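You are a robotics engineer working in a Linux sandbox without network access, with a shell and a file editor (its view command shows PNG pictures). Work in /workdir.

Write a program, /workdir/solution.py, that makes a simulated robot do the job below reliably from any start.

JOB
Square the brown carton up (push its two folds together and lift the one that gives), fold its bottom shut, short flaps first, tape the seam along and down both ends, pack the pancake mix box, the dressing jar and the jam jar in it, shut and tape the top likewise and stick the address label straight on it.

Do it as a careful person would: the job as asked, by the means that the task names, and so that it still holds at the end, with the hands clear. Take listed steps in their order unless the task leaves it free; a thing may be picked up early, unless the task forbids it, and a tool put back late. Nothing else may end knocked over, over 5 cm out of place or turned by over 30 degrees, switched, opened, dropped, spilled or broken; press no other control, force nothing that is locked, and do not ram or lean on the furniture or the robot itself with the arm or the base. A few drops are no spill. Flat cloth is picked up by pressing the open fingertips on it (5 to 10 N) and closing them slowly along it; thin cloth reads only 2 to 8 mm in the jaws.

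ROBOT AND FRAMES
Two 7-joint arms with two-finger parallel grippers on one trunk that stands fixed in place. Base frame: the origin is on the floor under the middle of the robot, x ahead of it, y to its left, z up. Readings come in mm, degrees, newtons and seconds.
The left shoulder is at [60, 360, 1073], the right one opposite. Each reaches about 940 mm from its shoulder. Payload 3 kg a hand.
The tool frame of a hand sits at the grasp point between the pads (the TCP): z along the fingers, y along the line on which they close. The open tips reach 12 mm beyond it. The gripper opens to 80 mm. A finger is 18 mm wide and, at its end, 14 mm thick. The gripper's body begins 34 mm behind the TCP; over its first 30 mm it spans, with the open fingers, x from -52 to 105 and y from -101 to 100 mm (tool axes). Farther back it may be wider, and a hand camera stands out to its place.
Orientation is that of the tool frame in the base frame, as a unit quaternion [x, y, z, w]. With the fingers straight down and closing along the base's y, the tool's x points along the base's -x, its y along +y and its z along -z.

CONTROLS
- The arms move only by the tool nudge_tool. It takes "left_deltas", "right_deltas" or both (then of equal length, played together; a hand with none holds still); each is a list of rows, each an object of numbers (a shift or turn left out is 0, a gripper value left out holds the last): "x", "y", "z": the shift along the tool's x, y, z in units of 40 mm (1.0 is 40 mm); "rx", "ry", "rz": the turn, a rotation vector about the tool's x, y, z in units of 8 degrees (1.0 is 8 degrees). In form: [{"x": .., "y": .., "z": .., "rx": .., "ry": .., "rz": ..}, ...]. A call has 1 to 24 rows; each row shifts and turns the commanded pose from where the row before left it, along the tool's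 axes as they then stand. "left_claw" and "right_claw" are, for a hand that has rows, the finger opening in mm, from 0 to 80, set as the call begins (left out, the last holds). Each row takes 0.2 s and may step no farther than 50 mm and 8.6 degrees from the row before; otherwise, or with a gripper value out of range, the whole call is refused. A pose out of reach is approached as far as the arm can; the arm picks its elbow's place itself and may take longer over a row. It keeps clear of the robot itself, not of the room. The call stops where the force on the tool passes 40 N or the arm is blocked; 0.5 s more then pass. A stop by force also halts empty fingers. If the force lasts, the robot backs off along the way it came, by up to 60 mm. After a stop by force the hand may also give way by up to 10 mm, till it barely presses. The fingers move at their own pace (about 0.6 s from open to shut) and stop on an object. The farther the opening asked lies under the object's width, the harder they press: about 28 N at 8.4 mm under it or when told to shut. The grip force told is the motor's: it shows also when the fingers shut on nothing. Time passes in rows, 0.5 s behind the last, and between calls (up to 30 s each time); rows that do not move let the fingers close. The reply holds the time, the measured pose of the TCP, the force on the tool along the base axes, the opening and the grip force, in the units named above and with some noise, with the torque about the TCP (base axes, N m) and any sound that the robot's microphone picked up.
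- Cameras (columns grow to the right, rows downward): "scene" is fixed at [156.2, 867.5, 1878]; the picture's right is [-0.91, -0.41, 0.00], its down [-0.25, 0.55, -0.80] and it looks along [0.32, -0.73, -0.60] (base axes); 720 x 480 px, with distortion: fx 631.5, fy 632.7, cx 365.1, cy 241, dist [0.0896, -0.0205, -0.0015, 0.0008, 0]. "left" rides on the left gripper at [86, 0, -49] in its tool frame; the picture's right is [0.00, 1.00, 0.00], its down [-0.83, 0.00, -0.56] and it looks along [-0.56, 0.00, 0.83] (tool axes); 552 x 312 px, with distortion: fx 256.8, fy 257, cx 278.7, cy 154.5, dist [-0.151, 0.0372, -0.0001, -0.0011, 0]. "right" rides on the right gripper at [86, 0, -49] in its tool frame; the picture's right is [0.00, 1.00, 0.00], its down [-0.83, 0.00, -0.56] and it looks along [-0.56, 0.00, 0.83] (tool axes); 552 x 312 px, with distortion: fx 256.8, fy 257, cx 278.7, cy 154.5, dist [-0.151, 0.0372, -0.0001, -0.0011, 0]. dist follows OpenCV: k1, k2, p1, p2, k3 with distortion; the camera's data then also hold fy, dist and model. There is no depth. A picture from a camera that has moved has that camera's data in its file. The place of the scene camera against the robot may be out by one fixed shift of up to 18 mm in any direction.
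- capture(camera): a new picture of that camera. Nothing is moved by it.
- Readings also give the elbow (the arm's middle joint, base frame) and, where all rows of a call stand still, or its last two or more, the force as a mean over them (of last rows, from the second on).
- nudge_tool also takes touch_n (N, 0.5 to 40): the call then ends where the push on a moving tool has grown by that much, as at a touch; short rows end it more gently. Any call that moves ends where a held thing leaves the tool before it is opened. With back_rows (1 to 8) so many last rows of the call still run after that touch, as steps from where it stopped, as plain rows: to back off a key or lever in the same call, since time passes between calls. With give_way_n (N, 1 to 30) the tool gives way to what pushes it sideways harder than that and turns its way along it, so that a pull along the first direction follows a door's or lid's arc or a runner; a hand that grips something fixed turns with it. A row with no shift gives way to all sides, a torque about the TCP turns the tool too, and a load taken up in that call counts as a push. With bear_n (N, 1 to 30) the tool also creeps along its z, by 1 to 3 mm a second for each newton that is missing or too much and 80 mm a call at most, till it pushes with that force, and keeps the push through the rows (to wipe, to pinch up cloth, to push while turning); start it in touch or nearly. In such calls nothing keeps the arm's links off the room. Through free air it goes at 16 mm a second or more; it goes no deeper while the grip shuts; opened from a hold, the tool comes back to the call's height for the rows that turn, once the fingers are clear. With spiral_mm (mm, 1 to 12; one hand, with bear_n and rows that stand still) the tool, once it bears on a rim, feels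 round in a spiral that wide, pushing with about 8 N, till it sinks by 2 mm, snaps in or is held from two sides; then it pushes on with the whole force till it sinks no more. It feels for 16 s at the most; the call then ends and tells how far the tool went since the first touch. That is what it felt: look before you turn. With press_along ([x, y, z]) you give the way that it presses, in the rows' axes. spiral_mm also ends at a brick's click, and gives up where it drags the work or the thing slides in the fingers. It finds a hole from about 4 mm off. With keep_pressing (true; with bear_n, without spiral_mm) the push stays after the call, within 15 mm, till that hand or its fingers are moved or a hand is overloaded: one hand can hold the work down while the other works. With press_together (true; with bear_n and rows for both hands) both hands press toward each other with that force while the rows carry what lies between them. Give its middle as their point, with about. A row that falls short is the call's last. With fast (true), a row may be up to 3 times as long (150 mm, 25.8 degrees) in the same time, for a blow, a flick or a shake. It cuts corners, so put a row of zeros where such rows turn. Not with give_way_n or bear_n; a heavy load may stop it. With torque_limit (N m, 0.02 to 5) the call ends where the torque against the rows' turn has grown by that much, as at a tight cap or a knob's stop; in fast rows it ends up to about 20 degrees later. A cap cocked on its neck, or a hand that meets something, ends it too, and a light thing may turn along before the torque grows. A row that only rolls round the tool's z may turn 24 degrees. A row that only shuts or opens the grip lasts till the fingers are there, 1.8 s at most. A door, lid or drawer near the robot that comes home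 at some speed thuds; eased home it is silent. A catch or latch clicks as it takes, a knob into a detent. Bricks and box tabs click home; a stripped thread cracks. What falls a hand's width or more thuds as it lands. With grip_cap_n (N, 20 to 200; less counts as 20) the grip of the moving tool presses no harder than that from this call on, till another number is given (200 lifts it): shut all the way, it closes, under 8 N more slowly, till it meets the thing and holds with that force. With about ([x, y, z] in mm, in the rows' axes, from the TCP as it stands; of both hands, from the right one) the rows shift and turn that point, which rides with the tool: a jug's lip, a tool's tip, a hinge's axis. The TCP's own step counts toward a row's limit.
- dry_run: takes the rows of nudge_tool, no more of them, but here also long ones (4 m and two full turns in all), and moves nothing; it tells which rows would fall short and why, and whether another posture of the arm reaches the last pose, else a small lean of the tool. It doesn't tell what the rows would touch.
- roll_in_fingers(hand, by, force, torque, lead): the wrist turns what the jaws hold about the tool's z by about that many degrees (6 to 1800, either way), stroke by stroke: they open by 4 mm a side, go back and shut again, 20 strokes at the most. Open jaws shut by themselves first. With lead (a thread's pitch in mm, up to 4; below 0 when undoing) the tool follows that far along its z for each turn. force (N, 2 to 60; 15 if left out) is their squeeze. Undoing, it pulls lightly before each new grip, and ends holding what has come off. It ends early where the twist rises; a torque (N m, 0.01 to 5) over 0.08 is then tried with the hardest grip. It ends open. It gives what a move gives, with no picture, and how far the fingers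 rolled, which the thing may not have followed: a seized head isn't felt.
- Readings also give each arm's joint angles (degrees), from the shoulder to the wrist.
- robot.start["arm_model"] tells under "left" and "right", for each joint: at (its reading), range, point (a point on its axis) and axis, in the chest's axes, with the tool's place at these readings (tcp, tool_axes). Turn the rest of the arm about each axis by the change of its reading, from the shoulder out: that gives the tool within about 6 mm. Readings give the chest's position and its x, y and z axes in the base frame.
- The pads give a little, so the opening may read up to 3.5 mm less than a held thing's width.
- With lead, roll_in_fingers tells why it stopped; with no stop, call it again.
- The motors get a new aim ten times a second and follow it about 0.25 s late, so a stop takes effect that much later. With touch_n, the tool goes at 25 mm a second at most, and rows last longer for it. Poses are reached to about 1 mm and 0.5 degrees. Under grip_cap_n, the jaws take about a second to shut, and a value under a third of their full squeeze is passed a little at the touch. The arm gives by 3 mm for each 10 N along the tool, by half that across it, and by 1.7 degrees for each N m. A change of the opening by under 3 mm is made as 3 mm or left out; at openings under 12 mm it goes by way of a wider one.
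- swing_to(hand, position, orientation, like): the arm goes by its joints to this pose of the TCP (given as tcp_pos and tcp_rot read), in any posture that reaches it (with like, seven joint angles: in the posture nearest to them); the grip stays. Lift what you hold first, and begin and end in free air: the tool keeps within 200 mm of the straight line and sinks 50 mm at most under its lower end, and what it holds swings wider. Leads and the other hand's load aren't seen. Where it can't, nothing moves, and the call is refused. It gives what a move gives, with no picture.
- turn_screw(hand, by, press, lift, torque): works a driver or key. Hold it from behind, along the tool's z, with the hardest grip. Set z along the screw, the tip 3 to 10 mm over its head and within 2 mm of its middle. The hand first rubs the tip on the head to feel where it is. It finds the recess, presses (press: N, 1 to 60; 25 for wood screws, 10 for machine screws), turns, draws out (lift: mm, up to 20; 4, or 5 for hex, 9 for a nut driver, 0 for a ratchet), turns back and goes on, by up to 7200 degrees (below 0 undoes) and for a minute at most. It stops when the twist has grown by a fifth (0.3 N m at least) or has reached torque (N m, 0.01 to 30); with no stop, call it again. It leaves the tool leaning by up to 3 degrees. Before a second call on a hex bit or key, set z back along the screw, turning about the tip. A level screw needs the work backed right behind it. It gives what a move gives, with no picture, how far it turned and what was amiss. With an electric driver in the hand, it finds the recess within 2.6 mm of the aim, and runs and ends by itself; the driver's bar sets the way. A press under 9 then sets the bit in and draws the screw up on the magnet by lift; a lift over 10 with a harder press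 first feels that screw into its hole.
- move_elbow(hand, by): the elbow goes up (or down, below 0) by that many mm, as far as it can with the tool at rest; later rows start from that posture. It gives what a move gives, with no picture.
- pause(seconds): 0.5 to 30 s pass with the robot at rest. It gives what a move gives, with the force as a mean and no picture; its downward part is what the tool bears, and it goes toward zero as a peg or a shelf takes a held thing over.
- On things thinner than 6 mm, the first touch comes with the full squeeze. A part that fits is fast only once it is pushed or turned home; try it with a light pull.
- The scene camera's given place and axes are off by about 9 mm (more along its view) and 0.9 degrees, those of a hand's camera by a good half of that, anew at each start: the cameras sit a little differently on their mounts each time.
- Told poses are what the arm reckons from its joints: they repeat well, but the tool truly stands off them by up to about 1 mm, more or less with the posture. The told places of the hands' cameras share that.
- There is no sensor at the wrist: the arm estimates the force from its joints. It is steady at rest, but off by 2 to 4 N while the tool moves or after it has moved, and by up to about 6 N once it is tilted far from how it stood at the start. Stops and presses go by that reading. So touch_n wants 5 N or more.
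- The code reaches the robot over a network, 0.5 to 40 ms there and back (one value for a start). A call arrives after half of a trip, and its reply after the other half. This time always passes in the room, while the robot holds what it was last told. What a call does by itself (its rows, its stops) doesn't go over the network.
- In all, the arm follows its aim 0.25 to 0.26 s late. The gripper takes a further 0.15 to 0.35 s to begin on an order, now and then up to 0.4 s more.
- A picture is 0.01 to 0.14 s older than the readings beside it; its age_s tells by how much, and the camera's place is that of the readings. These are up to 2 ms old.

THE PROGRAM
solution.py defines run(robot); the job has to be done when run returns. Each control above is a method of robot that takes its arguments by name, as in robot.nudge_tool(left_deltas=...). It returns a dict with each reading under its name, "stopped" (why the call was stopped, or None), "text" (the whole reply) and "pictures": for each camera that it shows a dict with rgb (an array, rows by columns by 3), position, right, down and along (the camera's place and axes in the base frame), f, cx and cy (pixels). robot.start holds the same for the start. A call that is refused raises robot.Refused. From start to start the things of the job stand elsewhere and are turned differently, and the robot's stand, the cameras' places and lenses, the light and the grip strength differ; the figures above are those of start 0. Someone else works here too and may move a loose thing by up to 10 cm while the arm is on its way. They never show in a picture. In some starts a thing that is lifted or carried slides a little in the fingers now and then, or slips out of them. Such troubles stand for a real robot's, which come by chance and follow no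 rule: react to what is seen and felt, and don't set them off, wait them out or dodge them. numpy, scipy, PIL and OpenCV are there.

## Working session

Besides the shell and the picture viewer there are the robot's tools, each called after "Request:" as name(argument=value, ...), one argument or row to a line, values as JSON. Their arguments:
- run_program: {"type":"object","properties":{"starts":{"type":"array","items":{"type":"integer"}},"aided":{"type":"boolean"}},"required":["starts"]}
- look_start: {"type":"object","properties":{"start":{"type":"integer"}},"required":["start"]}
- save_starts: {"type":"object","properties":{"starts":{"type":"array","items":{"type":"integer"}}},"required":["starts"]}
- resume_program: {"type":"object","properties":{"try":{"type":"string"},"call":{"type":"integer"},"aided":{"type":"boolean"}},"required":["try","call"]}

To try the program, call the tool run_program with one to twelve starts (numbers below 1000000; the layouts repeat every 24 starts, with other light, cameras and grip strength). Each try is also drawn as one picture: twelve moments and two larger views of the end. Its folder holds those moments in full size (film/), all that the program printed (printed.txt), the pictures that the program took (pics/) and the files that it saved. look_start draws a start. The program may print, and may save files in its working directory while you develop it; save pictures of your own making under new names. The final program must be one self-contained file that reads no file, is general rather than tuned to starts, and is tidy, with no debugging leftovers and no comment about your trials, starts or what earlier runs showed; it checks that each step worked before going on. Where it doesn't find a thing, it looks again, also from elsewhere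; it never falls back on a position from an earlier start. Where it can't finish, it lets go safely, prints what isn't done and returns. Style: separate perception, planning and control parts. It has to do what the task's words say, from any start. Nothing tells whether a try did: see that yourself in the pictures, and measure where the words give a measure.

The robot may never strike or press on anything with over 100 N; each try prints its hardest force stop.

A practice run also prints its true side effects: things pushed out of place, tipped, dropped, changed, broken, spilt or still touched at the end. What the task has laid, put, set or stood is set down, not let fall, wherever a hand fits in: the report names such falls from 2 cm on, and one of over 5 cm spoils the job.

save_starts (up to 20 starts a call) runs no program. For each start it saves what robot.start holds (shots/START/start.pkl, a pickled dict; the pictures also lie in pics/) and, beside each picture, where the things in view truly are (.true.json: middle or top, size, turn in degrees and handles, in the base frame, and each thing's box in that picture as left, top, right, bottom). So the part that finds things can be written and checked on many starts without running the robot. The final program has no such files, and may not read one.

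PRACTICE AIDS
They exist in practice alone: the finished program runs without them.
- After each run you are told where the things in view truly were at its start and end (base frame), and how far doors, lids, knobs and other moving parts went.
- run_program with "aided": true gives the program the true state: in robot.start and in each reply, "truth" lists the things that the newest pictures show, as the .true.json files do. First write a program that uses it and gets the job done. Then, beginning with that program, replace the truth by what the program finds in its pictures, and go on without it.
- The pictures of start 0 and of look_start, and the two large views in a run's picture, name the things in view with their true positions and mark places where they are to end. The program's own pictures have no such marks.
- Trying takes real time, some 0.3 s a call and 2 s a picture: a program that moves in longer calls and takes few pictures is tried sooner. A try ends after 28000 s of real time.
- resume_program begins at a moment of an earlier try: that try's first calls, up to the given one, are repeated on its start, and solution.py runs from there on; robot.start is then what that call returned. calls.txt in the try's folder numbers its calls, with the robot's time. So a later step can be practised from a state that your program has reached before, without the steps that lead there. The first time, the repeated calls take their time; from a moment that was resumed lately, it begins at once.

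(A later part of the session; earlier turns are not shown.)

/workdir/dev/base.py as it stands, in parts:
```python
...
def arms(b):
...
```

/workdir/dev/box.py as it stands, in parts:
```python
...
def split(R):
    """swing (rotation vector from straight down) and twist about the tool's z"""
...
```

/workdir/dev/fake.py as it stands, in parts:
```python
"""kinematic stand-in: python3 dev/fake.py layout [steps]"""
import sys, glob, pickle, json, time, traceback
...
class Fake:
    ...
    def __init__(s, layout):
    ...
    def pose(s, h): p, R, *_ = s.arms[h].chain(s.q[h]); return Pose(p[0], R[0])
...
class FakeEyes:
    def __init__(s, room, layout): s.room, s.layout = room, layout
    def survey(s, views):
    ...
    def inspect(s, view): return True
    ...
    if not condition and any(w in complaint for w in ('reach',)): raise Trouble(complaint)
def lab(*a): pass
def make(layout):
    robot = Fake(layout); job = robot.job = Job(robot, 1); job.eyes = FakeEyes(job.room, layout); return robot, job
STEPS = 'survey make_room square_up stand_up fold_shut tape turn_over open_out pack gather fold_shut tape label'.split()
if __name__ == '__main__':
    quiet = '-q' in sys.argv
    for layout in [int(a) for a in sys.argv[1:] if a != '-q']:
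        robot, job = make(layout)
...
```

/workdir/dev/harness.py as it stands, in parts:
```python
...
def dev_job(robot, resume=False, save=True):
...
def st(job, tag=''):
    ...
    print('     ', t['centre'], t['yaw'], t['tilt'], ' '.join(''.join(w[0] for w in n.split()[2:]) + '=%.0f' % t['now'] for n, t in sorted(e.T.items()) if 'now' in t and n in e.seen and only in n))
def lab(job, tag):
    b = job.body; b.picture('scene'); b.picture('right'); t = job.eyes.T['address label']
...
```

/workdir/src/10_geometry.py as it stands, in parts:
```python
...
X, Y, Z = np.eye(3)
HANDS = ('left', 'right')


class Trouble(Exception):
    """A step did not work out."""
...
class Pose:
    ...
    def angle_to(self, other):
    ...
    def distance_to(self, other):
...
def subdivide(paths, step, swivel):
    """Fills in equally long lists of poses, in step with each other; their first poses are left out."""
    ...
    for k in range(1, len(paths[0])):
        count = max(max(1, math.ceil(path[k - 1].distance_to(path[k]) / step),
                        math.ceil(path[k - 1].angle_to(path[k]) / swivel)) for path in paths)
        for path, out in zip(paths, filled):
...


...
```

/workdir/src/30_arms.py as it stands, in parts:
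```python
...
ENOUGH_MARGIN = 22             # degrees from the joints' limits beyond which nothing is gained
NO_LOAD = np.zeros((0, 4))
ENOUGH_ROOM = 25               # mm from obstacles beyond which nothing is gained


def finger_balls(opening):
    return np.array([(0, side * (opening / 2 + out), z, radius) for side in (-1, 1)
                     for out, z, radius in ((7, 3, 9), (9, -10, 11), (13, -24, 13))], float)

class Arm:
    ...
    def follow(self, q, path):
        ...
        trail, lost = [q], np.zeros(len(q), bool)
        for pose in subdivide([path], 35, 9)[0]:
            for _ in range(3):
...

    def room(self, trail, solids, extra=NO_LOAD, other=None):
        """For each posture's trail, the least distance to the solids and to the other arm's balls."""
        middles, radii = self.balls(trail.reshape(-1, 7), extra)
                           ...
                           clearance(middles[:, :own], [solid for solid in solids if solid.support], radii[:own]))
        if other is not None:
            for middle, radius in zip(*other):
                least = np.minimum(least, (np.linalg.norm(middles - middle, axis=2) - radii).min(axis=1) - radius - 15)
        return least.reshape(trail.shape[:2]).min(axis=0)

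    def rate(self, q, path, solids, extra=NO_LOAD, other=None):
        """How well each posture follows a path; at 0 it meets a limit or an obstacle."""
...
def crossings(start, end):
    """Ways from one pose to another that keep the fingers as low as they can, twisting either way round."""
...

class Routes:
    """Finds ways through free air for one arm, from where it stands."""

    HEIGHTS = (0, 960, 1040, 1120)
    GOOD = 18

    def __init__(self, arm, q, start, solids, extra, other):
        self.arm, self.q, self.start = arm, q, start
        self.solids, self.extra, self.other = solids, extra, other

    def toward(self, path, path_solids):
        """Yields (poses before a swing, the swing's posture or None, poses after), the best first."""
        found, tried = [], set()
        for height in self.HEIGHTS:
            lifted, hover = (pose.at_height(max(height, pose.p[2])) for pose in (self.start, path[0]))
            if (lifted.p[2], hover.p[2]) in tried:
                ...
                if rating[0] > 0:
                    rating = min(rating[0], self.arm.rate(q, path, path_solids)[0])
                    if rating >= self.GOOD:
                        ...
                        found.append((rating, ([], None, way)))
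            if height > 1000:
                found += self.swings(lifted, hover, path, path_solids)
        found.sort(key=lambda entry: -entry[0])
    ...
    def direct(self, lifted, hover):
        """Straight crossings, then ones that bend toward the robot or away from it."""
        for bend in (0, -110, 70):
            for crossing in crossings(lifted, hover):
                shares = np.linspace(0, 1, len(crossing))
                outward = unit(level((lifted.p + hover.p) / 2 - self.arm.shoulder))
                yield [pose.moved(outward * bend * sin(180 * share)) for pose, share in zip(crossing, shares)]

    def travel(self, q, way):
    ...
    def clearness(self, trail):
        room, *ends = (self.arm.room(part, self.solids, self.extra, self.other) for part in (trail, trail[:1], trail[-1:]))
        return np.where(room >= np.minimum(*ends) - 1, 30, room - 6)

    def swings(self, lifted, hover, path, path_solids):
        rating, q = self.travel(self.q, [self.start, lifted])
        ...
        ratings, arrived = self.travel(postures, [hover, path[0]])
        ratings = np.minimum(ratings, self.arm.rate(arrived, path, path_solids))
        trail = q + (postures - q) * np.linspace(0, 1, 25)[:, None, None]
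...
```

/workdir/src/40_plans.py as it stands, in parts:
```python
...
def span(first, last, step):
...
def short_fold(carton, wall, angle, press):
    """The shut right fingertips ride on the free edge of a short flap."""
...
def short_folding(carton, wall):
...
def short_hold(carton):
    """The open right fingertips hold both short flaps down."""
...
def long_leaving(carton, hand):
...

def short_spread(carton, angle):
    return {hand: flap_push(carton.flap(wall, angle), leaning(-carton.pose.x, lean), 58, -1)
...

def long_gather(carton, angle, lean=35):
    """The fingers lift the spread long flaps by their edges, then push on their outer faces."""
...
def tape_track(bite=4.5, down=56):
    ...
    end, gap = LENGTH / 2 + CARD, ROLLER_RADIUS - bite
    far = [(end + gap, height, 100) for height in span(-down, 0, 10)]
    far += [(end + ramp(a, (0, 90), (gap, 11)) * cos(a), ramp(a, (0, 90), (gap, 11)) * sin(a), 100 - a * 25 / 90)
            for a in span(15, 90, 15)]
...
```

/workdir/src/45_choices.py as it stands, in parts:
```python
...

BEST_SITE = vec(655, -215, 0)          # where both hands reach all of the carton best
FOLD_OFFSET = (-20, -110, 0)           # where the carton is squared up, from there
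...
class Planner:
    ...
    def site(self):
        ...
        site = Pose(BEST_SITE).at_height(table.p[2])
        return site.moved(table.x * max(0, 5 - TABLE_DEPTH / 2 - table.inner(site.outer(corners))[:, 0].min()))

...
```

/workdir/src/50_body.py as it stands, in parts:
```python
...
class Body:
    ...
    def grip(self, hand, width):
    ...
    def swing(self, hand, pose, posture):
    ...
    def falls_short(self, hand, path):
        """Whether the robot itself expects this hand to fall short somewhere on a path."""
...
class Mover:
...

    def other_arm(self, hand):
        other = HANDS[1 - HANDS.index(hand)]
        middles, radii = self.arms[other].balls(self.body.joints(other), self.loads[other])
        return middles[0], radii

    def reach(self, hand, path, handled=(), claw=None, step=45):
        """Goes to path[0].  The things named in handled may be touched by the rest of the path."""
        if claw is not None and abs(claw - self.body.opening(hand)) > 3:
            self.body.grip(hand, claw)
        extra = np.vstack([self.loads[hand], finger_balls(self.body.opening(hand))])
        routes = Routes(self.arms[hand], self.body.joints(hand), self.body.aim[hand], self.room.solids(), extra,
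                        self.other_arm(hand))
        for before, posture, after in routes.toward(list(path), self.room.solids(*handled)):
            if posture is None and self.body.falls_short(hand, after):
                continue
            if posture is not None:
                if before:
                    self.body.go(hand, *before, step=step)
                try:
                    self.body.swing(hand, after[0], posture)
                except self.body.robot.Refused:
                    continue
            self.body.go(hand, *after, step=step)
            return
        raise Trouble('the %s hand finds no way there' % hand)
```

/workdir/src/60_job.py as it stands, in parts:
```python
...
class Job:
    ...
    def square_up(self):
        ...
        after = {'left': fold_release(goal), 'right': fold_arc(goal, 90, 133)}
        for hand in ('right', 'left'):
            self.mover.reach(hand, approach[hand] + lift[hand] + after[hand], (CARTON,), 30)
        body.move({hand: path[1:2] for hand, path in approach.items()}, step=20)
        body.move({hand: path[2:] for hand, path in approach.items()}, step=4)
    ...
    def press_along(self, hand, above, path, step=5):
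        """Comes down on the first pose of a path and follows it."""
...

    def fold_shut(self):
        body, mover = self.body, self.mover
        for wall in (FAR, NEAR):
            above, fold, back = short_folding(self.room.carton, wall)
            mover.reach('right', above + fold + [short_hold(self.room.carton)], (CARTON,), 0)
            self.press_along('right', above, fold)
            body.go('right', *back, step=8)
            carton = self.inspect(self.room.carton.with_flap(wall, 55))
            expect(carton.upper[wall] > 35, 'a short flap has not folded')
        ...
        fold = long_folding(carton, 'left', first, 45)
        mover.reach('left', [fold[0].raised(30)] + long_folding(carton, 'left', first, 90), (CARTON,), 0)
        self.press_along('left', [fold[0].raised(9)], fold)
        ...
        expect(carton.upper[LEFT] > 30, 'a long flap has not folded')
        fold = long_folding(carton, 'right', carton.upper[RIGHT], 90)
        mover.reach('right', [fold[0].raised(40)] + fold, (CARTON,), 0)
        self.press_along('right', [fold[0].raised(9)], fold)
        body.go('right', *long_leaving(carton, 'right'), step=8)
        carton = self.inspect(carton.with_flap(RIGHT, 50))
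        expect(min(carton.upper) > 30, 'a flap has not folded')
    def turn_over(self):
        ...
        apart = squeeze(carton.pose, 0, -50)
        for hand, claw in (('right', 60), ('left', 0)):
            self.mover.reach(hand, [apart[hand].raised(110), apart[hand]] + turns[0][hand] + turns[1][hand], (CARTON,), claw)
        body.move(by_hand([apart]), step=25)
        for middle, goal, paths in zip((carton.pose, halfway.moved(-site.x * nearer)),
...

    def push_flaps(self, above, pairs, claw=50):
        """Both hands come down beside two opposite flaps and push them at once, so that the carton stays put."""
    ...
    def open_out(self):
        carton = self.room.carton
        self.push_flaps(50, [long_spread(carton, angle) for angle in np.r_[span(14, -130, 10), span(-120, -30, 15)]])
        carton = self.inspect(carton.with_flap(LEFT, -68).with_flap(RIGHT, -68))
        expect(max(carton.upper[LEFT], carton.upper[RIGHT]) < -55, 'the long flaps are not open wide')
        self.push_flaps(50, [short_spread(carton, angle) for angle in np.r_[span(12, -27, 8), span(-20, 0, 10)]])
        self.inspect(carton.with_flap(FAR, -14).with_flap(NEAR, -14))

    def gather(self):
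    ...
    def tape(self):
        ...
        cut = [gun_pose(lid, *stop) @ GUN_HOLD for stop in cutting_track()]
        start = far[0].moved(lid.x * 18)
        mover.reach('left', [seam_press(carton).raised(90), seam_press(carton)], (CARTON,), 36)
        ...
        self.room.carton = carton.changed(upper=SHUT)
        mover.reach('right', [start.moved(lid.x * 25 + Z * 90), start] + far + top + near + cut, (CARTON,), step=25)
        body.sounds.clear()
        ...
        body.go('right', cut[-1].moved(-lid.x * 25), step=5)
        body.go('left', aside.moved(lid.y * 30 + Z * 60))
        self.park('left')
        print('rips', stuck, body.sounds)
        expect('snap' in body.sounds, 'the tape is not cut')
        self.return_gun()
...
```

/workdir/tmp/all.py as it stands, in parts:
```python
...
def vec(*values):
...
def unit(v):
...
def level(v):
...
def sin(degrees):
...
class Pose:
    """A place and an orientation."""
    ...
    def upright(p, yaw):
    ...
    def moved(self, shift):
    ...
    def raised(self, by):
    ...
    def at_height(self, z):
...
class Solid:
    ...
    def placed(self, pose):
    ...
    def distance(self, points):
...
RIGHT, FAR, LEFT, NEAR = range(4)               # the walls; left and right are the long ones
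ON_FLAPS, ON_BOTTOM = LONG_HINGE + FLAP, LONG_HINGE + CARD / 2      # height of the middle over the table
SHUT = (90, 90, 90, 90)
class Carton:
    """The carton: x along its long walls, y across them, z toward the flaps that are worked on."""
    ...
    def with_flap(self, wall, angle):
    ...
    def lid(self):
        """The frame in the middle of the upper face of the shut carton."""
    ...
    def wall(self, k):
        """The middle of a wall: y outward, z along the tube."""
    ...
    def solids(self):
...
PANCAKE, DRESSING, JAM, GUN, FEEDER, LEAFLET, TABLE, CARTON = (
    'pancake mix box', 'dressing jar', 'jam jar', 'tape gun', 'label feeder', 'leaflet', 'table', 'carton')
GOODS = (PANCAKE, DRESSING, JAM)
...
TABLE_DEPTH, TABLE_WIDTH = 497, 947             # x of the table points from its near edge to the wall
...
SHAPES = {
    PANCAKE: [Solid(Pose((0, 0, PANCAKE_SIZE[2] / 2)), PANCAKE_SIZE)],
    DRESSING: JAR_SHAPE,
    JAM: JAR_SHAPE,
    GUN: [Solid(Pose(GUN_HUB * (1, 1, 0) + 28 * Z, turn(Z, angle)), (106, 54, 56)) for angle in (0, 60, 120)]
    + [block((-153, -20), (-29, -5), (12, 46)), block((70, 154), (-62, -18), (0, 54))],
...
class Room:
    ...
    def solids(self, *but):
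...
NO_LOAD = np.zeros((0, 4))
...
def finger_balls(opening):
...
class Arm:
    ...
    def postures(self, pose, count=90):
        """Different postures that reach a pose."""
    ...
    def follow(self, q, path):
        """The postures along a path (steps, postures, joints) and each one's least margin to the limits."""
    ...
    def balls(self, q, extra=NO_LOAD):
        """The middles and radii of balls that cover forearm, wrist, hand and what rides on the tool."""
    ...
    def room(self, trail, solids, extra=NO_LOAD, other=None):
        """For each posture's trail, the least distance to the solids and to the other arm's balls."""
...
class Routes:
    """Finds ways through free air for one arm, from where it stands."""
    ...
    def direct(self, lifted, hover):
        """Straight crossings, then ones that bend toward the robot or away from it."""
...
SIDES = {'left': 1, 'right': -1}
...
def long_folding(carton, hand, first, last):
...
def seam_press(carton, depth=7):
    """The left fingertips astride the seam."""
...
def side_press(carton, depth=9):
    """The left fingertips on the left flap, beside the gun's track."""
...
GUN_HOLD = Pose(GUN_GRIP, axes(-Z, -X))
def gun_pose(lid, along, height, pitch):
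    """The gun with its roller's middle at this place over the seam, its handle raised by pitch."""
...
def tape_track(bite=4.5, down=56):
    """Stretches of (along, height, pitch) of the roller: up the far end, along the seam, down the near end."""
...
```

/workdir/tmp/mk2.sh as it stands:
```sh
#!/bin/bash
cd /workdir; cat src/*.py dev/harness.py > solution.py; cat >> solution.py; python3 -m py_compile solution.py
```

```bash
cd /workdir; python3 - <<'E'
s=open('dev/fake.py').read()
s=s.replace("def make(layout):",'''def why(job, hand, path, handled=(), extra=NO_LOAD, q=None):
    arm = job.mover.arms[hand]; q = arm.postures(path[0]) if q is None else q
    if not len(q): print('   no posture at', path[0].p); return
    trail, margin = arm.follow(q, path)
    for i in np.argsort(-margin)[:3]:
        tr = trail[:, i]; m = np.minimum(tr - arm.limits[:, 0], arm.limits[:, 1] - tr); k, j = np.unravel_index(m.argmin(), m.shape)
        mid, rad = arm.balls(tr, extra); out = []
        things = {n: [x.placed(P) for x in SHAPES[n]] for n, P in job.room.places.items()}; things[CARTON] = job.room.carton.solids()
        for n, S in things.items():
            if n in handled: continue
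            d = np.min([(x.distance(mid) - rad)[:, :len(rad) - len(extra) * x.support] for x in S if not x.support or len(S) == 1] or [np.full((1, 1), 999)], axis=0) if n != TABLE else (S[0].distance(mid) - rad)[:, :len(rad) - len(extra)]
            a, b = np.unravel_index(d.argmin(), d.shape)
            if d.min() < 15: out.append('%s %.0f step %d ball %d' % (n, d.min(), a, b))
        print('   q', q[i], 'margin %.0f j%d at %d/%d' % (margin[i], j + 1, k, len(tr)), out)
_reach = Mover.reach
def reach(self, hand, path, handled=(), claw=None, step=45):
    try: return _reach(self, hand, path, handled, claw, step)
    except Trouble:
        job = self.body.robot.job; ex = np.vstack([self.loads[hand], finger_balls(self.body.opening(hand))])
        if len(path) > 1:
            print('  no way', hand, self.body.aim[hand].p, '->', path[0].p, 'other gap', self.arms[hand].room(self.arms[hand].postures(path[0])[None], [], ex, self.other_arm(hand)).max(initial=-999)); why(job, hand, list(path), handled, ex); why(job, hand, list(path)[:1] * 2, (), ex)
        raise
Mover.reach = reach
def make(layout):''')
open('dev/fake.py','w').write(s)
E
export OMP_NUM_THREADS=1 OPENBLAS_NUM_THREADS=1; python3 dev/fake.py 11
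```

```text
11 survey    t   9 n  8 cpu  0 swings 0 gap 205 (27, 4) (20, 4) (999, '') (999, '')
11 make_room t  60 n 47 cpu  1 swings 0 gap  87 (27, 4) (28, 4) (386, 'panca') (18, 'jam j')
11 square_up t 116 n 68 cpu  2 swings 0 gap  89 (8, 7) (45, 7) (-1, 'table') (19, 'label')
11 stand_up  t 148 n 82 cpu  1 swings 1 gap  65 (6, 4) (33, 4) (84, 'table') (324, 'table')
11 fold_shut t 262 n127 cpu  1 swings 0 gap   0 (23, 7) (35, 7) (160, 'table') (152, 'leafl')
  no way right [ 834. -516.  869.] -> [ 878. -217. 1127.] other gap -999.0
   no posture at [ 878. -217. 1127.]
   no posture at [ 878. -217. 1127.]
11 tape TROUBLE the right hand finds no way there [('tape', 1419), ('reach', 85), ('reach', 1107)]
```

```bash
cd /workdir; cat > tmp/site.py <<'E'
import sys; sys.argv=['x']; exec(open('/workdir/dev/fake.py').read().split("if __name__")[0])
robot, job = make(11); job.eyes.survey(None); arms=job.mover.arms
for g in GOODS+(GUN,): del job.room.places[g]
S=job.room.solids(CARTON); ld=load_balls(GUN,GUN_HOLD)
def marg(h,path,extra=NO_LOAD):
    a=arms[h]; q=a.postures(path[0])
    if not len(q): return -99
    tr,m=a.follow(q,path); ok=m>0
    if not ok.any(): return m.max()
    r=a.room(tr[:,ok],S,extra); return np.minimum(m[ok],r+10).max()
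for x,y in ((652,-215),(652,-180),(652,-250),(630,-215)):
  for yaw in (0,-10,-20,-30):
    out=[]
    for z in (ON_FLAPS,ON_BOTTOM):
        c=Carton(Pose.upright((x,y,740+z),yaw)); lid=c.lid()
        for pitch in (100,92):
            far,top,near=tape_track(); far=[(a,b,min(p,pitch)) for a,b,p in far]
            P=[gun_pose(lid,*s)@GUN_HOLD for s in [(far[0][0]+14,20,pitch),(far[0][0]+14,-56,pitch)]+far+top+near+cutting_track()]
            out.append(marg('right',P,ld))
        out+=[marg('left',[seam_press(c).raised(40),seam_press(c),side_press(c)]),marg('left',long_folding(c,'left',0,90))]
    print(x,y,yaw,np.array(out))
E
export OMP_NUM_THREADS=1 OPENBLAS_NUM_THREADS=1; python3 tmp/site.py
```

```text
652 -215 0 [12. 11. 50. 45. 15. 16. 42. 42.]
652 -215 -10 [ 5.  5. 41. 47. 10. 10. 37. 41.]
652 -215 -20 [ 6.  6. 25. 59. 13. 13. 22. 51.]
652 -215 -30 [  8.   9. -99.  62.  14.  15. -99.  55.]
652 -180 0 [10. 10. 53. 49. 15. 15. 44. 45.]
652 -180 -10 [ 6.  6. 47. 46. 11. 11. 43. 43.]
652 -180 -20 [10. 11. 34. 60. 16. 15. 32. 53.]
652 -180 -30 [10. 10.  9. 65. 16. 16.  2. 59.]
652 -250 0 [13. 13. 42. 43. 10. 18. 36. 37.]
652 -250 -10 [ 5.  5. 33. 45. 10. 10. 29. 39.]
652 -250 -20 [ 5.  5.  7. 55.  9. 10. -7. 49.]
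652 -250 -30 [  6.   7. -99.  59.  12.  12. -99.  52.]
630 -215 0 [ 8.  8. 51. 44. 13. 13. 45. 41.]
630 -215 -10 [ 1.  1. 47. 51.  6.  6. 43. 39.]
630 -215 -20 [ 3.  3. 35. 56.  9. 10. 32. 52.]
630 -215 -30 [ 4.  3. 12. 64. 11. 12.  6. 58.]
```

```bash
cd /workdir; cat > tmp/site2.py <<'E'
import sys; sys.argv=['x']; exec(open('/workdir/dev/fake.py').read().split("if __name__")[0])
robot, job = make(11); job.eyes.survey(None); arms=job.mover.arms
for g in GOODS+(GUN,): del job.room.places[g]
ld=load_balls(GUN,GUN_HOLD)
for x,y,yaw in ((652,-215,0),(652,-215,10),(615,-208,5)):
    for z in (ON_FLAPS,ON_BOTTOM):
        c=job.room.carton=Carton(Pose.upright((x,y,740+z),yaw)); lid=c.lid()
        far,top,near=tape_track()
        P=[gun_pose(lid,*s)@GUN_HOLD for s in [(far[0][0]+14,20,100),(far[0][0]+14,-56,100)]+far+top+near+cutting_track()]
        print(x,y,yaw,z); why(job,'right',P,(CARTON,),ld)
        a=arms['right']; q=a.postures(P[0]); tr,m=a.follow(q,P); print(tr[::9,m.argmax()])
E
export OMP_NUM_THREADS=1 OPENBLAS_NUM_THREADS=1; python3 tmp/site2.py | head -32; grep -A1 "^gun" runs/036_start11/printed.txt | cut -c1-200; sed -n 4,6p runs/036_start11/printed.txt | cut -c1-200
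```

```text
652 -215 0 126.0
   q [ 14.  65. -45.  49. 127. 109.  87.] margin 12 j4 at 41/63 []
   q [-19.  62.  32.  49.  63.  85.  85.] margin 11 j4 at 41/63 []
   q [-8. 59.  7. 48. 83. 93. 84.] margin 11 j4 at 41/63 []
[[  14.   65.  -45.   49.  127.  109.   87.]
 [  17.   63.  -46.   58.  125.  112.   82.]
 [  36.   44.  -57.   94.  115.  119.   43.]
 [  62.   25.  -77.  129.   98.  116.    8.]
 [ 100.   28. -114.  156.   90.  120.  -22.]
 [  49.   28.  -58.  158.   87.  114. -101.]
 [  49.   30.  -57.  160.   87.  115.  -90.]]
652 -215 0 52.25
   q [ 16.  73. -51.  50. 135. 112.  83.] margin 15 j4 at 3/63 []
   q [ 13.  70. -43.  49. 126. 109.  81.] margin 14 j4 at 3/63 []
   q [-24.  71.  46.  50.  48.  80.  83.] margin 14 j4 at 40/63 []
[[ 16.  73. -51.  50. 135. 112.  83.]
 [ 19.  72. -52.  58. 133. 114.  79.]
 [ 39.  58. -63.  96. 126. 126.  41.]
 [ 61.  52. -79. 130. 115. 136.   6.]
 [ 77.  57. -88. 155. 106. 146. -29.]
 [ 67.  76. -60. 153. 118. 154. -99.]
 [ 66.  75. -57. 154. 115. 152. -90.]]
652 -215 10 126.0
   no posture at [ 843. -183. 1113.]
gun t281 L [ 584.1 -198.3  933.8] F[-2.1 -0.6 11. ] w35.8 R [ 829.  -193.2 1095.9] F[-1.5 -0.5  1.4] w21.9
      [623.0, -285.0, 866.0] 5.0 90  bbf=90 bw=90 fbf=90 ftf=3 lbf=90 lw=90 rbf=90
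      [623.0, -285.0, 866.0] 5.0 90  bbf=90 bw=90 fbf=90 ftf=3 lbf=90 lw=90 rbf=90
[-9.9, 60.4, 13.8, 48.1, 76.4, 94.1, 77.9] [373.1, -395.0, 1160.0]
near t283 L [ 584.1 -198.4  933.8] F[-2.  -1.1 11.1] w35.8 R [ 813.5 -194.8 1046.9] F[-1.  -0.9  0.7] w21.9Traceback (most recent call last):
  File "/workdir/tmp/site2.py", line 11, in <module>
    a=arms['right']; q=a.postures(P[0]); tr,m=a.follow(q,P); print(tr[::9,m.argmax()])
                                                                          ~~~~~~~~^^
ValueError: attempt to get argmax of an empty sequence
```

```bash
cd /workdir; cat > tmp/sub.py <<'E'
import os; os.chdir('/workdir')
def sub(f,a,b,n=1):
    s=open(f).read(); assert a in s,(f,a); open(f,'w').write(s.replace(a,b,n))
E
python3 - <<'E'
exec(open('/workdir/tmp/sub.py').read())
sub('src/40_plans.py','far = [(end + gap, height, 100)','far = [(end + gap, height, 95)')
sub('src/40_plans.py','100 - a * 25 / 90','95 - a * 20 / 90')
sub('src/60_job.py','start = far[0].moved(lid.x * 18)','start = far[0].moved(lid.x * 15)')
sub('src/60_job.py','[start.moved(lid.x * 25 + Z * 90), start]','[start.raised(100), start]')
sub('src/45_choices.py','vec(655, -215, 0)','vec(648, -215, 0)')
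sub('src/45_choices.py','max(0, 5 - TABLE_DEPTH / 2','max(0, -TABLE_DEPTH / 2')
sub('src/60_job.py','span(14, -130, 10), span(-120, -30, 15)','span(14, -135, 10), -135, -135, span(-120, -30, 15)')
E
export OMP_NUM_THREADS=1 OPENBLAS_NUM_THREADS=1; python3 dev/fake.py 11
```

```text
11 survey    t   9 n  8 cpu  0 swings 0 gap 205 (27, 4) (20, 4) (999, '') (999, '')
11 make_room t  62 n 47 cpu  1 swings 0 gap  87 (27, 4) (28, 4) (388, 'panca') (25, 'jam j')
11 square_up t 121 n 70 cpu  2 swings 1 gap  91 (16, 7) (44, 7) (-1, 'table') (18, 'label')
11 stand_up  t 151 n 82 cpu  2 swings 0 gap  71 (12, 4) (33, 4) (88, 'table') (329, 'table')
11 fold_shut t 265 n127 cpu  1 swings 0 gap   0 (25, 6) (35, 7) (149, 'panca') (156, 'leafl')
rips 0 ['snap', 'snap', 'snap', 'snap', 'snap', 'snap', 'snap', 'snap', 'snap', 'snap', 'snap', 'snap', 'snap', 'snap', 'snap', 'snap', 'snap', 'snap', 'snap', 'snap', 'snap', 'snap', 'snap']
  no way right [ 411. -217. 1031.] -> [ 834. -516.  879.] other gap 537.3889455515557
   q [ -12.   60.    1.   52.   -1.   67. -101.] margin 17 j4 at 4/5 []
   q [-19.  61.  15.  52. -14.  68. -96.] margin 17 j4 at 4/5 []
   q [  -2.   62.  -18.   52.   17.   68. -107.] margin 17 j4 at 4/5 []
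   q [ -12.   60.    1.   52.   -1.   67. -101.] margin 22 j4 at 1/2 []
   q [-19.  61.  15.  52. -14.  68. -96.] margin 22 j4 at 0/2 []
   q [  -2.   62.  -18.   52.   17.   68. -107.] margin 22 j4 at 1/2 []
11 tape TROUBLE the right hand finds no way there [('tape', 1439), ('return_gun', 1394), ('reach', 85), ('reach', 1107)]
```

```bash
cd /workdir; python3 - <<'E'
exec(open('/workdir/tmp/sub.py').read())
sub('dev/fake.py',"        raise\nMover.reach","""            if '-v' in sys.argv:
                R = Routes(self.arms[hand], self.body.joints(hand), self.body.aim[hand], self.room.solids(), ex, self.other_arm(hand)); print('  from', R.q)
                for hgt in (0, 1040, 1120):
                    lifted, hover = (pose.at_height(max(hgt, pose.p[2])) for pose in (R.start, path[0]))
                    for cr in R.direct(lifted, hover): why(job, hand, [R.start] + cr + list(path), (), ex, R.q)
        raise
Mover.reach""")
sub('dev/fake.py',"if a != '-q'","if a[0] != '-'")
E
export OMP_NUM_THREADS=1 OPENBLAS_NUM_THREADS=1; python3 dev/fake.py 11 -v -q | tail -22 | cut -c1-200
```

```text
   q [-19.  61.  15.  52. -14.  68. -96.] margin 22 j4 at 0/2 []
   q [  -2.   62.  -18.   52.   17.   68. -107.] margin 22 j4 at 1/2 []
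  from [[-31.  -7.  19. 156.  81.  98.  -5.]]
   q [-31.  -7.  19. 156.  81.  98.  -5.] margin 17 j4 at 26/27 ['carton -6 step 4 ball 97']
   q [-31.  -7.  19. 156.  81.  98.  -5.] margin -134 j7 at 38/39 ['carton -6 step 5 ball 51']
   q [-31.  -7.  19. 156.  81.  98.  -5.] margin 17 j4 at 28/29 ['carton -4 step 4 ball 105']
   q [-31.  -7.  19. 156.  81.  98.  -5.] margin -138 j7 at 38/39 ['carton -3 step 28 ball 101']
   q [-31.  -7.  19. 156.  81.  98.  -5.] margin 17 j4 at 27/28 ['carton -5 step 3 ball 100']
   q [-31.  -7.  19. 156.  81.  98.  -5.] margin -133 j7 at 38/39 ['carton -6 step 3 ball 42']
   q [-31.  -7.  19. 156.  81.  98.  -5.] margin -99 j4 at 21/22 ['carton -5 step 3 ball 108']
   q [-31.  -7.  19. 156.  81.  98.  -5.] margin -99 j7 at 33/34 ['carton -5 step 6 ball 51']
   q [-31.  -7.  19. 156.  81.  98.  -5.] margin -99 j4 at 22/23 ['carton -5 step 3 ball 108']
   q [-31.  -7.  19. 156.  81.  98.  -5.] margin -99 j7 at 33/34 ['carton 15 step 1 ball 108']
   q [-31.  -7.  19. 156.  81.  98.  -5.] margin -99 j4 at 21/22 ['carton -5 step 3 ball 108']
   q [-31.  -7.  19. 156.  81.  98.  -5.] margin -99 j7 at 33/34 ['carton -5 step 5 ball 42']
   q [-31.  -7.  19. 156.  81.  98.  -5.] margin -99 j4 at 22/23 ['carton 15 step 1 ball 108']
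   q [-31.  -7.  19. 156.  81.  98.  -5.] margin -99 j7 at 34/35 ['carton 15 step 1 ball 108']
   q [-31.  -7.  19. 156.  81.  98.  -5.] margin -99 j4 at 23/25 ['carton 15 step 1 ball 108']
   q [-31.  -7.  19. 156.  81.  98.  -5.] margin -99 j7 at 34/35 ['carton 15 step 1 ball 108']
   q [-31.  -7.  19. 156.  81.  98.  -5.] margin -99 j4 at 20/22 ['carton 15 step 1 ball 108']
   q [-31.  -7.  19. 156.  81.  98.  -5.] margin -99 j7 at 31/32 ['carton 15 step 1 ball 108']
11 tape TROUBLE the right hand finds no way there [('tape', 1439), ('return_gun', 1394), ('reach', 85), ('reach', 1107)]
```

```bash
cd /workdir; python3 - <<'E'
exec(open('/workdir/tmp/sub.py').read())
sub('src/30_arms.py','''        """Straight crossings, then ones that bend toward the robot or away from it."""
        for bend in (0, -110, 70):
            for crossing in crossings(lifted, hover):
                shares = np.linspace(0, 1, len(crossing))
                outward = unit(level((lifted.p + hover.p) / 2 - self.arm.shoulder))
                yield [pose.moved(outward * bend * sin(180 * share)) for pose, share in zip(crossing, shares)]
''','''        """Straight crossings, then ones that bend toward the robot, to the arm's own side or away from the robot."""
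        outward = unit(level((lifted.p + hover.p) / 2 - self.arm.shoulder))
        aside = np.cross(Z, outward) * np.sign(self.arm.shoulder[1])
        for bend in (0 * Z, -110 * outward, 160 * aside, 70 * outward, 160 * aside - 110 * outward):
            for crossing in crossings(lifted, hover):
                shares = np.linspace(0, 1, len(crossing))
                yield [pose.moved(bend * sin(180 * share)) for pose, share in zip(crossing, shares)]
''')
sub('src/30_arms.py','HEIGHTS = (0, 960, 1040, 1120)','HEIGHTS = (0, 960, 1040, 1120, 1200)')
sub('src/30_arms.py','if height > 1000:','if 1000 < height < 1200:')
sub('src/60_job.py',"        print('rips', stuck, body.sounds)\n","        note('rips', stuck, body.sounds)\n")
sub('dev/fake.py',"def lab(*a): pass","def lab(*a): pass\nnote = lab")
sub('dev/harness.py',"def lab(job","note = print\ndef lab(job")
E
export OMP_NUM_THREADS=1 OPENBLAS_NUM_THREADS=1; python3 dev/fake.py 11 | cut -c1-200
```

```text
11 survey    t   9 n  8 cpu  0 swings 0 gap 205 (27, 4) (20, 4) (999, '') (999, '')
11 make_room t  62 n 47 cpu  1 swings 0 gap  87 (27, 4) (28, 4) (388, 'panca') (25, 'jam j')
11 square_up t 121 n 70 cpu  3 swings 1 gap  91 (16, 7) (44, 7) (-1, 'table') (18, 'label')
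11 stand_up  t 151 n 82 cpu  4 swings 0 gap  71 (12, 4) (33, 4) (88, 'table') (329, 'table')
11 fold_shut t 265 n127 cpu  2 swings 0 gap   0 (25, 6) (35, 7) (149, 'panca') (156, 'leafl')
  no way right [ 411. -217. 1031.] -> [ 834. -516.  879.] other gap 537.3889455515557
   q [ -12.   60.    1.   52.   -1.   67. -101.] margin 17 j4 at 4/5 []
   q [-19.  61.  15.  52. -14.  68. -96.] margin 17 j4 at 4/5 []
   q [  -2.   62.  -18.   52.   17.   68. -107.] margin 17 j4 at 4/5 []
   q [ -12.   60.    1.   52.   -1.   67. -101.] margin 22 j4 at 1/2 []
   q [-19.  61.  15.  52. -14.  68. -96.] margin 22 j4 at 0/2 []
   q [  -2.   62.  -18.   52.   17.   68. -107.] margin 22 j4 at 1/2 []
11 tape TROUBLE the right hand finds no way there [('tape', 1440), ('return_gun', 1395), ('reach', 86), ('reach', 1108)]
```

```bash
cd /workdir; python3 - <<'E'
exec(open('/workdir/tmp/sub.py').read())
sub('src/60_job.py',"""        body.go('left', aside.moved(lid.y * 30 + Z * 60))
""","""        body.go('right', cut[-1].moved(-lid.x * 25 - lid.y * 170).at_height(1080), step=20)
        body.go('left', aside.moved(lid.y * 30 + Z * 60))
""")
E
export OMP_NUM_THREADS=1 OPENBLAS_NUM_THREADS=1; python3 dev/fake.py 11 | cut -c1-200 | tail -n +6
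```

```text
11 tape      t 462 n209 cpu  5 swings 0 gap  12 (27, 4) (11, 4) (113, 'dress') (12, 'label')
11 turn_over t 522 n234 cpu  4 swings 1 gap 168 (27, 4) (16, 1) (8, 'panca') (23, 'table')
11 open_out TROUBLE the left hand finds no way there [('open_out', 1352), ('inspect', 1156), ('park', 1167), ('reach', 86), ('reach', 1108)]
```

```bash
cd /workdir; python3 - <<'E'
exec(open('/workdir/tmp/sub.py').read())
sub('dev/fake.py',"        if len(path) > 1:","        if len(path) > 1 or '-v' in sys.argv:")
sub('dev/fake.py',"for hgt in (0, 1040, 1120):","for hgt in (1040,):")
sub('dev/fake.py',"        print('   q', q[i],","        print('   q', q[i], 'arm %.0f' % arm.room(tr[:, None], [], extra, job.mover.other_arm(hand))[0],")
E
export OMP_NUM_THREADS=1 OPENBLAS_NUM_THREADS=1; python3 dev/fake.py 11 -v -q | cut -c1-200 | tail -n 14
```

```text
  no way left [ 550. -215.  961.] -> [ 400.  230. 1100.] other gap 238.40647375189758
   q [-52. -68.  53. 143.  48.  92. -23.] arm 198 margin 31 j2 at 0/1 []
   q [ 133.   62. -128.  143.   44.   87.  -19.] arm 218 margin 31 j4 at 0/1 []
   q [ 87. -60. -51. 144. -42.  86.  60.] arm 238 margin 30 j4 at 0/1 []
   q [-52. -68.  53. 143.  48.  92. -23.] arm 198 margin 31 j2 at 0/2 []
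   q [ 133.   62. -128.  143.   44.   87.  -19.] arm 218 margin 31 j4 at 0/2 []
   q [ 87. -60. -51. 144. -42.  86.  60.] arm 238 margin 30 j4 at 1/2 []
  from [[-86. -57. 120.  82.  40.  55.  33.]]
   q [-86. -57. 120.  82.  40.  55.  33.] arm -92 margin 28 j4 at 18/20 []
   q [-86. -57. 120.  82.  40.  55.  33.] arm -100 margin 26 j4 at 15/20 []
   q [-86. -57. 120.  82.  40.  55.  33.] arm -92 margin 29 j4 at 21/23 []
   q [-86. -57. 120.  82.  40.  55.  33.] arm -92 margin 28 j4 at 19/21 []
   q [-86. -57. 120.  82.  40.  55.  33.] arm -92 margin 29 j4 at 21/23 []
11 open_out TROUBLE the left hand finds no way there [('open_out', 1352), ('inspect', 1156), ('park', 1167), ('reach', 86), ('reach', 1108)]
```

```bash
cd /workdir; python3 - <<'E'
exec(open('/workdir/tmp/sub.py').read())
sub('src/30_arms.py','''        if other is not None:
            for middle, radius in zip(*other):
                least = np.minimum(least, (np.linalg.norm(middles - middle, axis=2) - radii).min(axis=1) - radius - 15)
        return least.reshape(trail.shape[:2]).min(axis=0)
''','''        least, middles = least.reshape(trail.shape[:2]), middles.reshape(*trail.shape[:2], -1, 3)
        for k, radius in enumerate(other[1] if other else ()):
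            apart = np.linalg.norm(middles - other[0][:, None, None, k], axis=-1) - radii - radius
            least = np.minimum(least, apart.min(axis=-1))
        return least.min(axis=0)
''')
sub('src/30_arms.py',"the least distance to the solids and to the other arm's balls.","the least distance to the solids and to the other arm's balls (still or in step).")
sub('src/30_arms.py',"subdivide([path], 35, 9)[0]","subdivide([path], *STRIDE)[0]")
sub('src/30_arms.py',"NO_LOAD = np.zeros((0, 4))\n","")
sub('src/30_arms.py',"\n\ndef finger_balls","STRIDE = 35, 9                 # mm and degrees between the poses at which a path is checked\nNO_LOAD = np.zeros((0, 4))\n\n\ndef finger_balls")
sub('src/30_arms.py','''    def __init__(self, arm, q, start, solids, extra, other):
        self.arm, self.q, self.start = arm, q, start
        self.solids, self.extra, self.other = solids, extra, other

    def toward(self, path, path_solids):
        """Yields (poses before a swing, the swing's posture or None, poses after), the best first."""
''','''    def __init__(self, arm, q, start, solids, extra, other):
        self.arm, self.q, self.start = arm, q, start
        self.solids, self.extra, self.other = solids, extra, other

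    def toward(self, goal, rate):
        """Yields (poses before a swing, the swing's posture or None, poses after), the best first.

        rate tells how good the postures are in which the arm may arrive."""
''')
s=open('src/30_arms.py').read(); a=s.index('class Routes'); h,t=s[:a],s[a:]
t=t.replace('path[0]','goal').replace('self.arm.rate(q, path, path_solids)','rate(q)').replace('self.swings(lifted, hover, path, path_solids)','self.swings(lifted, hover, goal, rate)').replace('def swings(self, lifted, hover, path, path_solids)','def swings(self, lifted, hover, goal, rate)').replace('self.arm.rate(arrived, path, path_solids)','rate(arrived)')
t=t.replace("np.where(room >= np.minimum(*ends) - 1, 30, room - 6)","np.where(room >= np.maximum(np.minimum(*ends), -8) - 1, 30, room - 6)")
open('src/30_arms.py','w').write(h+t)
s=open('src/50_body.py').read(); a=s.index('    def other_arm')
open('src/50_body.py','w').write(s[:a]+'''    def other_arm(self, hand):
        return self.arms[OTHER[hand]].balls(self.body.joints(OTHER[hand]), self.loads[OTHER[hand]])

    def reach(self, hand, path, handled=(), claw=None, step=45, beside=None):
        """Goes to path[0].  The rest of the path may touch the things in handled and has to pass the balls beside."""
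        body, arm = self.body, self.arms[hand]
        if claw is not None and abs(claw - body.opening(hand)) > 3:
            body.grip(hand, claw)
        extra, solids = np.vstack([self.loads[hand], finger_balls(body.opening(hand))]), self.room.solids(*handled)
        routes = Routes(arm, body.joints(hand), body.aim[hand], self.room.solids(), extra, self.other_arm(hand))
        for before, posture, after in routes.toward(path[0], lambda q: arm.rate(q, path, solids, extra, beside)):
            if posture is None and body.falls_short(hand, after):
                continue
            if posture is not None:
                body.go(hand, *before, step=step)
                try:
                    body.swing(hand, after[0], posture)
                except body.robot.Refused:
                    continue
            body.go(hand, *after, step=step)
            return
        raise Trouble('the %s hand finds no way there' % hand)

    def reach_both(self, paths, handled, claws):
        """Brings both hands to where their paths begin, in postures that leave room for each other."""
        paths = {hand: paths[hand][:1] + filled for hand, filled in zip(paths, subdivide(list(paths.values()), *STRIDE))}
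        left, right = self.arms['left'], self.arms['right']
        postures = left.postures(paths['left'][0])
        ratings = left.rate(postures, paths['left'], self.room.solids(*handled))
        if ratings.max(initial=0) <= 0:
            raise Trouble('the left hand cannot reach there')
        likely = postures[[np.argmax(ratings - np.abs(postures - self.body.joints('left')).max(axis=1) / 20)]]
        self.reach('right', paths['right'], handled, claws['right'], beside=left.sweep(likely, paths['left']))
        self.reach('left', paths['left'], handled, claws['left'], beside=right.sweep(self.body.joints('right'), paths['right']))


''')
sub('src/30_arms.py','''    def room(self''','''    def sweep(self, q, path):
        """The arm's balls at each pose of a path that it follows from one posture."""
        trail = self.follow(q, path)[0][:, 0]
        return self.balls(trail[np.minimum(np.arange(len(path)), len(trail) - 1)])

    def room(self''')
sub('src/10_geometry.py',"HANDS = ('left', 'right')\n","HANDS = ('left', 'right')\nOTHER = {'left': 'right', 'right': 'left'}\n")
sub('src/10_geometry.py','''math.ceil(path[k - 1].distance_to(path[k]) / step),
                        math.ceil(path[k - 1].angle_to(path[k]) / swivel))''','''math.ceil(path[k - 1].distance_to(path[k]) / step - 1e-3),
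                        math.ceil(path[k - 1].angle_to(path[k]) / swivel - 1e-3))''')
sub('src/60_job.py','''        for hand in ('right', 'left'):
            self.mover.reach(hand, [paths[hand][0].raised(above)] + paths[hand], (CARTON,), claw)
''','''        self.mover.reach_both({hand: [path[0].raised(above)] + path for hand, path in paths.items()}, (CARTON,),
                              dict.fromkeys(HANDS, 50))
''')
sub('src/60_job.py','def push_flaps(self, above, pairs, claw=50)','def push_flaps(self, above, pairs)')
sub('src/60_job.py','''        for hand, claw in (('right', 60), ('left', 0)):
            self.mover.reach(hand, [apart[hand].raised(110), apart[hand]] + turns[0][hand] + turns[1][hand], (CARTON,), claw)
''','''        self.mover.reach_both({hand: [apart[hand].raised(110), apart[hand]] + turns[0][hand] + turns[1][hand] for hand in HANDS},
                              (CARTON,), {'left': 0, 'right': 60})
''')
sub('src/60_job.py',"long_folding(carton, 'left', first, 90), (CARTON,), 0)","long_folding(carton, 'left', first, 90), (CARTON,), 0)")
sub('dev/fake.py',"def reach(self, hand, path, handled=(), claw=None, step=45):\n    try: return _reach(self, hand, path, handled, claw, step)","def reach(self, hand, path, handled=(), claw=None, step=45, beside=None):\n    try: return _reach(self, hand, path, handled, claw, step, beside)")
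E
export OMP_NUM_THREADS=1 OPENBLAS_NUM_THREADS=1; python3 dev/fake.py 11 | cut -c1-200 | tail -n 16
```

```text
11 survey    t   9 n  8 cpu  0 swings 0 gap 205 (27, 4) (20, 4) (999, '') (999, '')
11 make_room t  62 n 47 cpu  1 swings 0 gap  87 (27, 4) (28, 4) (388, 'panca') (25, 'jam j')
11 square_up t 121 n 70 cpu  2 swings 1 gap  91 (16, 7) (44, 7) (-1, 'table') (18, 'label')
11 stand_up  t 151 n 82 cpu  2 swings 0 gap  71 (12, 4) (33, 4) (88, 'table') (329, 'table')
11 fold_shut t 265 n127 cpu  1 swings 0 gap   0 (25, 6) (35, 7) (149, 'panca') (156, 'leafl')
11 tape      t 462 n209 cpu  6 swings 0 gap  12 (27, 4) (11, 4) (113, 'dress') (12, 'label')
11 turn_over t 522 n234 cpu  4 swings 1 gap 168 (27, 4) (16, 1) (8, 'panca') (23, 'table')
  no way right [ 610. -225. 1126.] -> [ 733. -215.  957.] other gap 361.66487759994357
   q [17. 29. -5. 95.  3. 53. 11.] arm 294 margin 55 j4 at 7/11 []
   q [ 5. 30.  9. 95. -6. 53. 16.] arm 307 margin 55 j4 at 7/11 []
   q [ 34.  32. -25.  95.  15.  54.   3.] arm 277 margin 55 j4 at 7/11 []
   q [17. 29. -5. 95.  3. 53. 11.] arm 296 margin 65 j4 at 0/2 []
   q [ 5. 30.  9. 95. -6. 53. 16.] arm 308 margin 65 j4 at 1/2 []
   q [ 34.  32. -25.  95.  15.  54.   3.] arm 280 margin 65 j4 at 0/2 []
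11 open_out TROUBLE the right hand finds no way there [('open_out', 1370), ('push_flaps', 1360), ('reach_both', 1126), ('reach', 86), ('reach', 1115)]
```

```bash
cd /workdir; python3 - <<'E'
exec(open('/workdir/tmp/sub.py').read())
s=open('src/40_plans.py').read(); a=s.index('def short_spread('); b=s.index('def long_gather')
open('src/40_plans.py','w').write(s[:a]+'''def short_spreading(carton, wall):
    """The fingertips ride outward on the edge of a short flap, so that the hand will pass it."""
    first = carton.upper[wall]
    poses = [short_fold(carton, wall, angle, press).moved(-carton.wall(wall).y * 8)
             for angle, press in [(first, 0)] + [(angle, 5) for angle in span(first, -27, 5)] + [(-27, 4), (-20, 1), (-14, -2)]]
    return [poses[0].raised(35), poses[0].raised(4)], poses[1:], [poses[-1].raised(40)]


'''+s[b:])
sub('src/60_job.py','''        self.push_flaps(50, [short_spread(carton, angle) for angle in np.r_[span(12, -27, 8), span(-20, 0, 10)]])
        self.inspect(carton.with_flap(FAR, -14).with_flap(NEAR, -14))
''','''        for wall in (FAR, NEAR):
            self.ride_flap(*short_spreading(self.room.carton, wall))
            self.inspect(self.room.carton.with_flap(wall, -13))
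''')
sub('src/60_job.py','''            above, fold, back = short_folding(self.room.carton, wall)
            mover.reach('right', above + fold + [short_hold(self.room.carton)], (CARTON,), 0)
            self.press_along('right', above, fold)
            body.go('right', *back, step=8)
''','''            self.ride_flap(*short_folding(self.room.carton, wall))
''')
sub('src/60_job.py','''        fold = long_folding(carton, 'right', carton.upper[RIGHT], 90)
        mover.reach('right', [fold[0].raised(40)] + fold, (CARTON,), 0)
        self.press_along('right', [fold[0].raised(9)], fold)
        body.go('right', *long_leaving(carton, 'right'), step=8)
''','''        fold = long_folding(carton, 'right', carton.upper[RIGHT], 90)
        self.ride_flap([fold[0].raised(40), fold[0].raised(9)], fold, long_leaving(carton, 'right'))
''')
sub('src/60_job.py','''    def fold_shut(self):''','''    def ride_flap(self, above, path, leaving):
        self.mover.reach('right', above + path, (CARTON,), 0)
        self.press_along('right', above, path)
        self.body.go('right', *leaving, step=8)

    def fold_shut(self):''')
E
export OMP_NUM_THREADS=1 OPENBLAS_NUM_THREADS=1; python3 dev/fake.py 11 | cut -c1-200 | tail -n +8
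```

```text
11 open_out  t 594 n266 cpu  2 swings 1 gap  47 (28, 4) (17, 2) (57, 'panca') (92, 'label')
11 pack      t 689 n318 cpu  2 swings 0 gap  21 (29, 4) (16, 4) (389, 'panca') (14, 'dress')
11 gather    t 724 n332 cpu  1 swings 0 gap 100 (29, 4) (25, 3) (83, 'table') (37, 'label')
11 fold_shut t 842 n377 cpu  6 swings 0 gap   4 (17, 3) (19, 7) (60, 'jam j') (41, 'dress')
11 tape      t1040 n460 cpu  7 swings 1 gap  12 (13, 2) (13, 4) (56, 'jam j') (12, 'label')
11 label     t1089 n485 cpu  2 swings 1 gap 225 (27, 3) (15, 5) (417, 'table') (23, 'table')
```

```bash
cd /workdir; cat >> dev/harness.py <<'E'
def steps(job, names):
    for name in names.split():
        print('==', name, round(job.body.reading['clock']))
        try: getattr(job, name)()
        except Exception as e:
            print('FAIL', repr(e)[:200], [(f.name, f.lineno) for f in traceback.extract_tb(e.__traceback__)[1:]]); st(job)
            print(job.body.joints('left'), job.body.joints('right')); job.body.picture('scene'); return
ALL = 'survey make_room square_up stand_up fold_shut tape turn_over open_out pack gather fold_shut tape label'
E
tmp/mk2.sh <<'E'
def run(robot):
    job = dev_job(robot, True); b = job.body; P = job.room.places
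    P.update({TABLE: Pose((793.5, -323.5, 740)), LEAFLET: Pose((971, -120, 740)), FEEDER: Pose((713, -615, 740)), GUN: Pose.upright((920, -597, 740), 97), DRESSING: Pose((779, -50, 740)), JAM: Pose((723, 80, 740)), PANCAKE: Pose.upright((578, 11, 740), 94)})
    job.room.carton = c = Carton(Pose.upright((670.3, -250.4, 740 + ON_BOTTOM), -10), lower=SHUT)
    b.move({h: [b.aim[h].moved(c.pose.y * SIDES[h] * 40 + Z * 190)] for h in HANDS})
    steps(job, 'inspect open_out pack gather fold_shut tape label')
E
```

```text
(no output)
```

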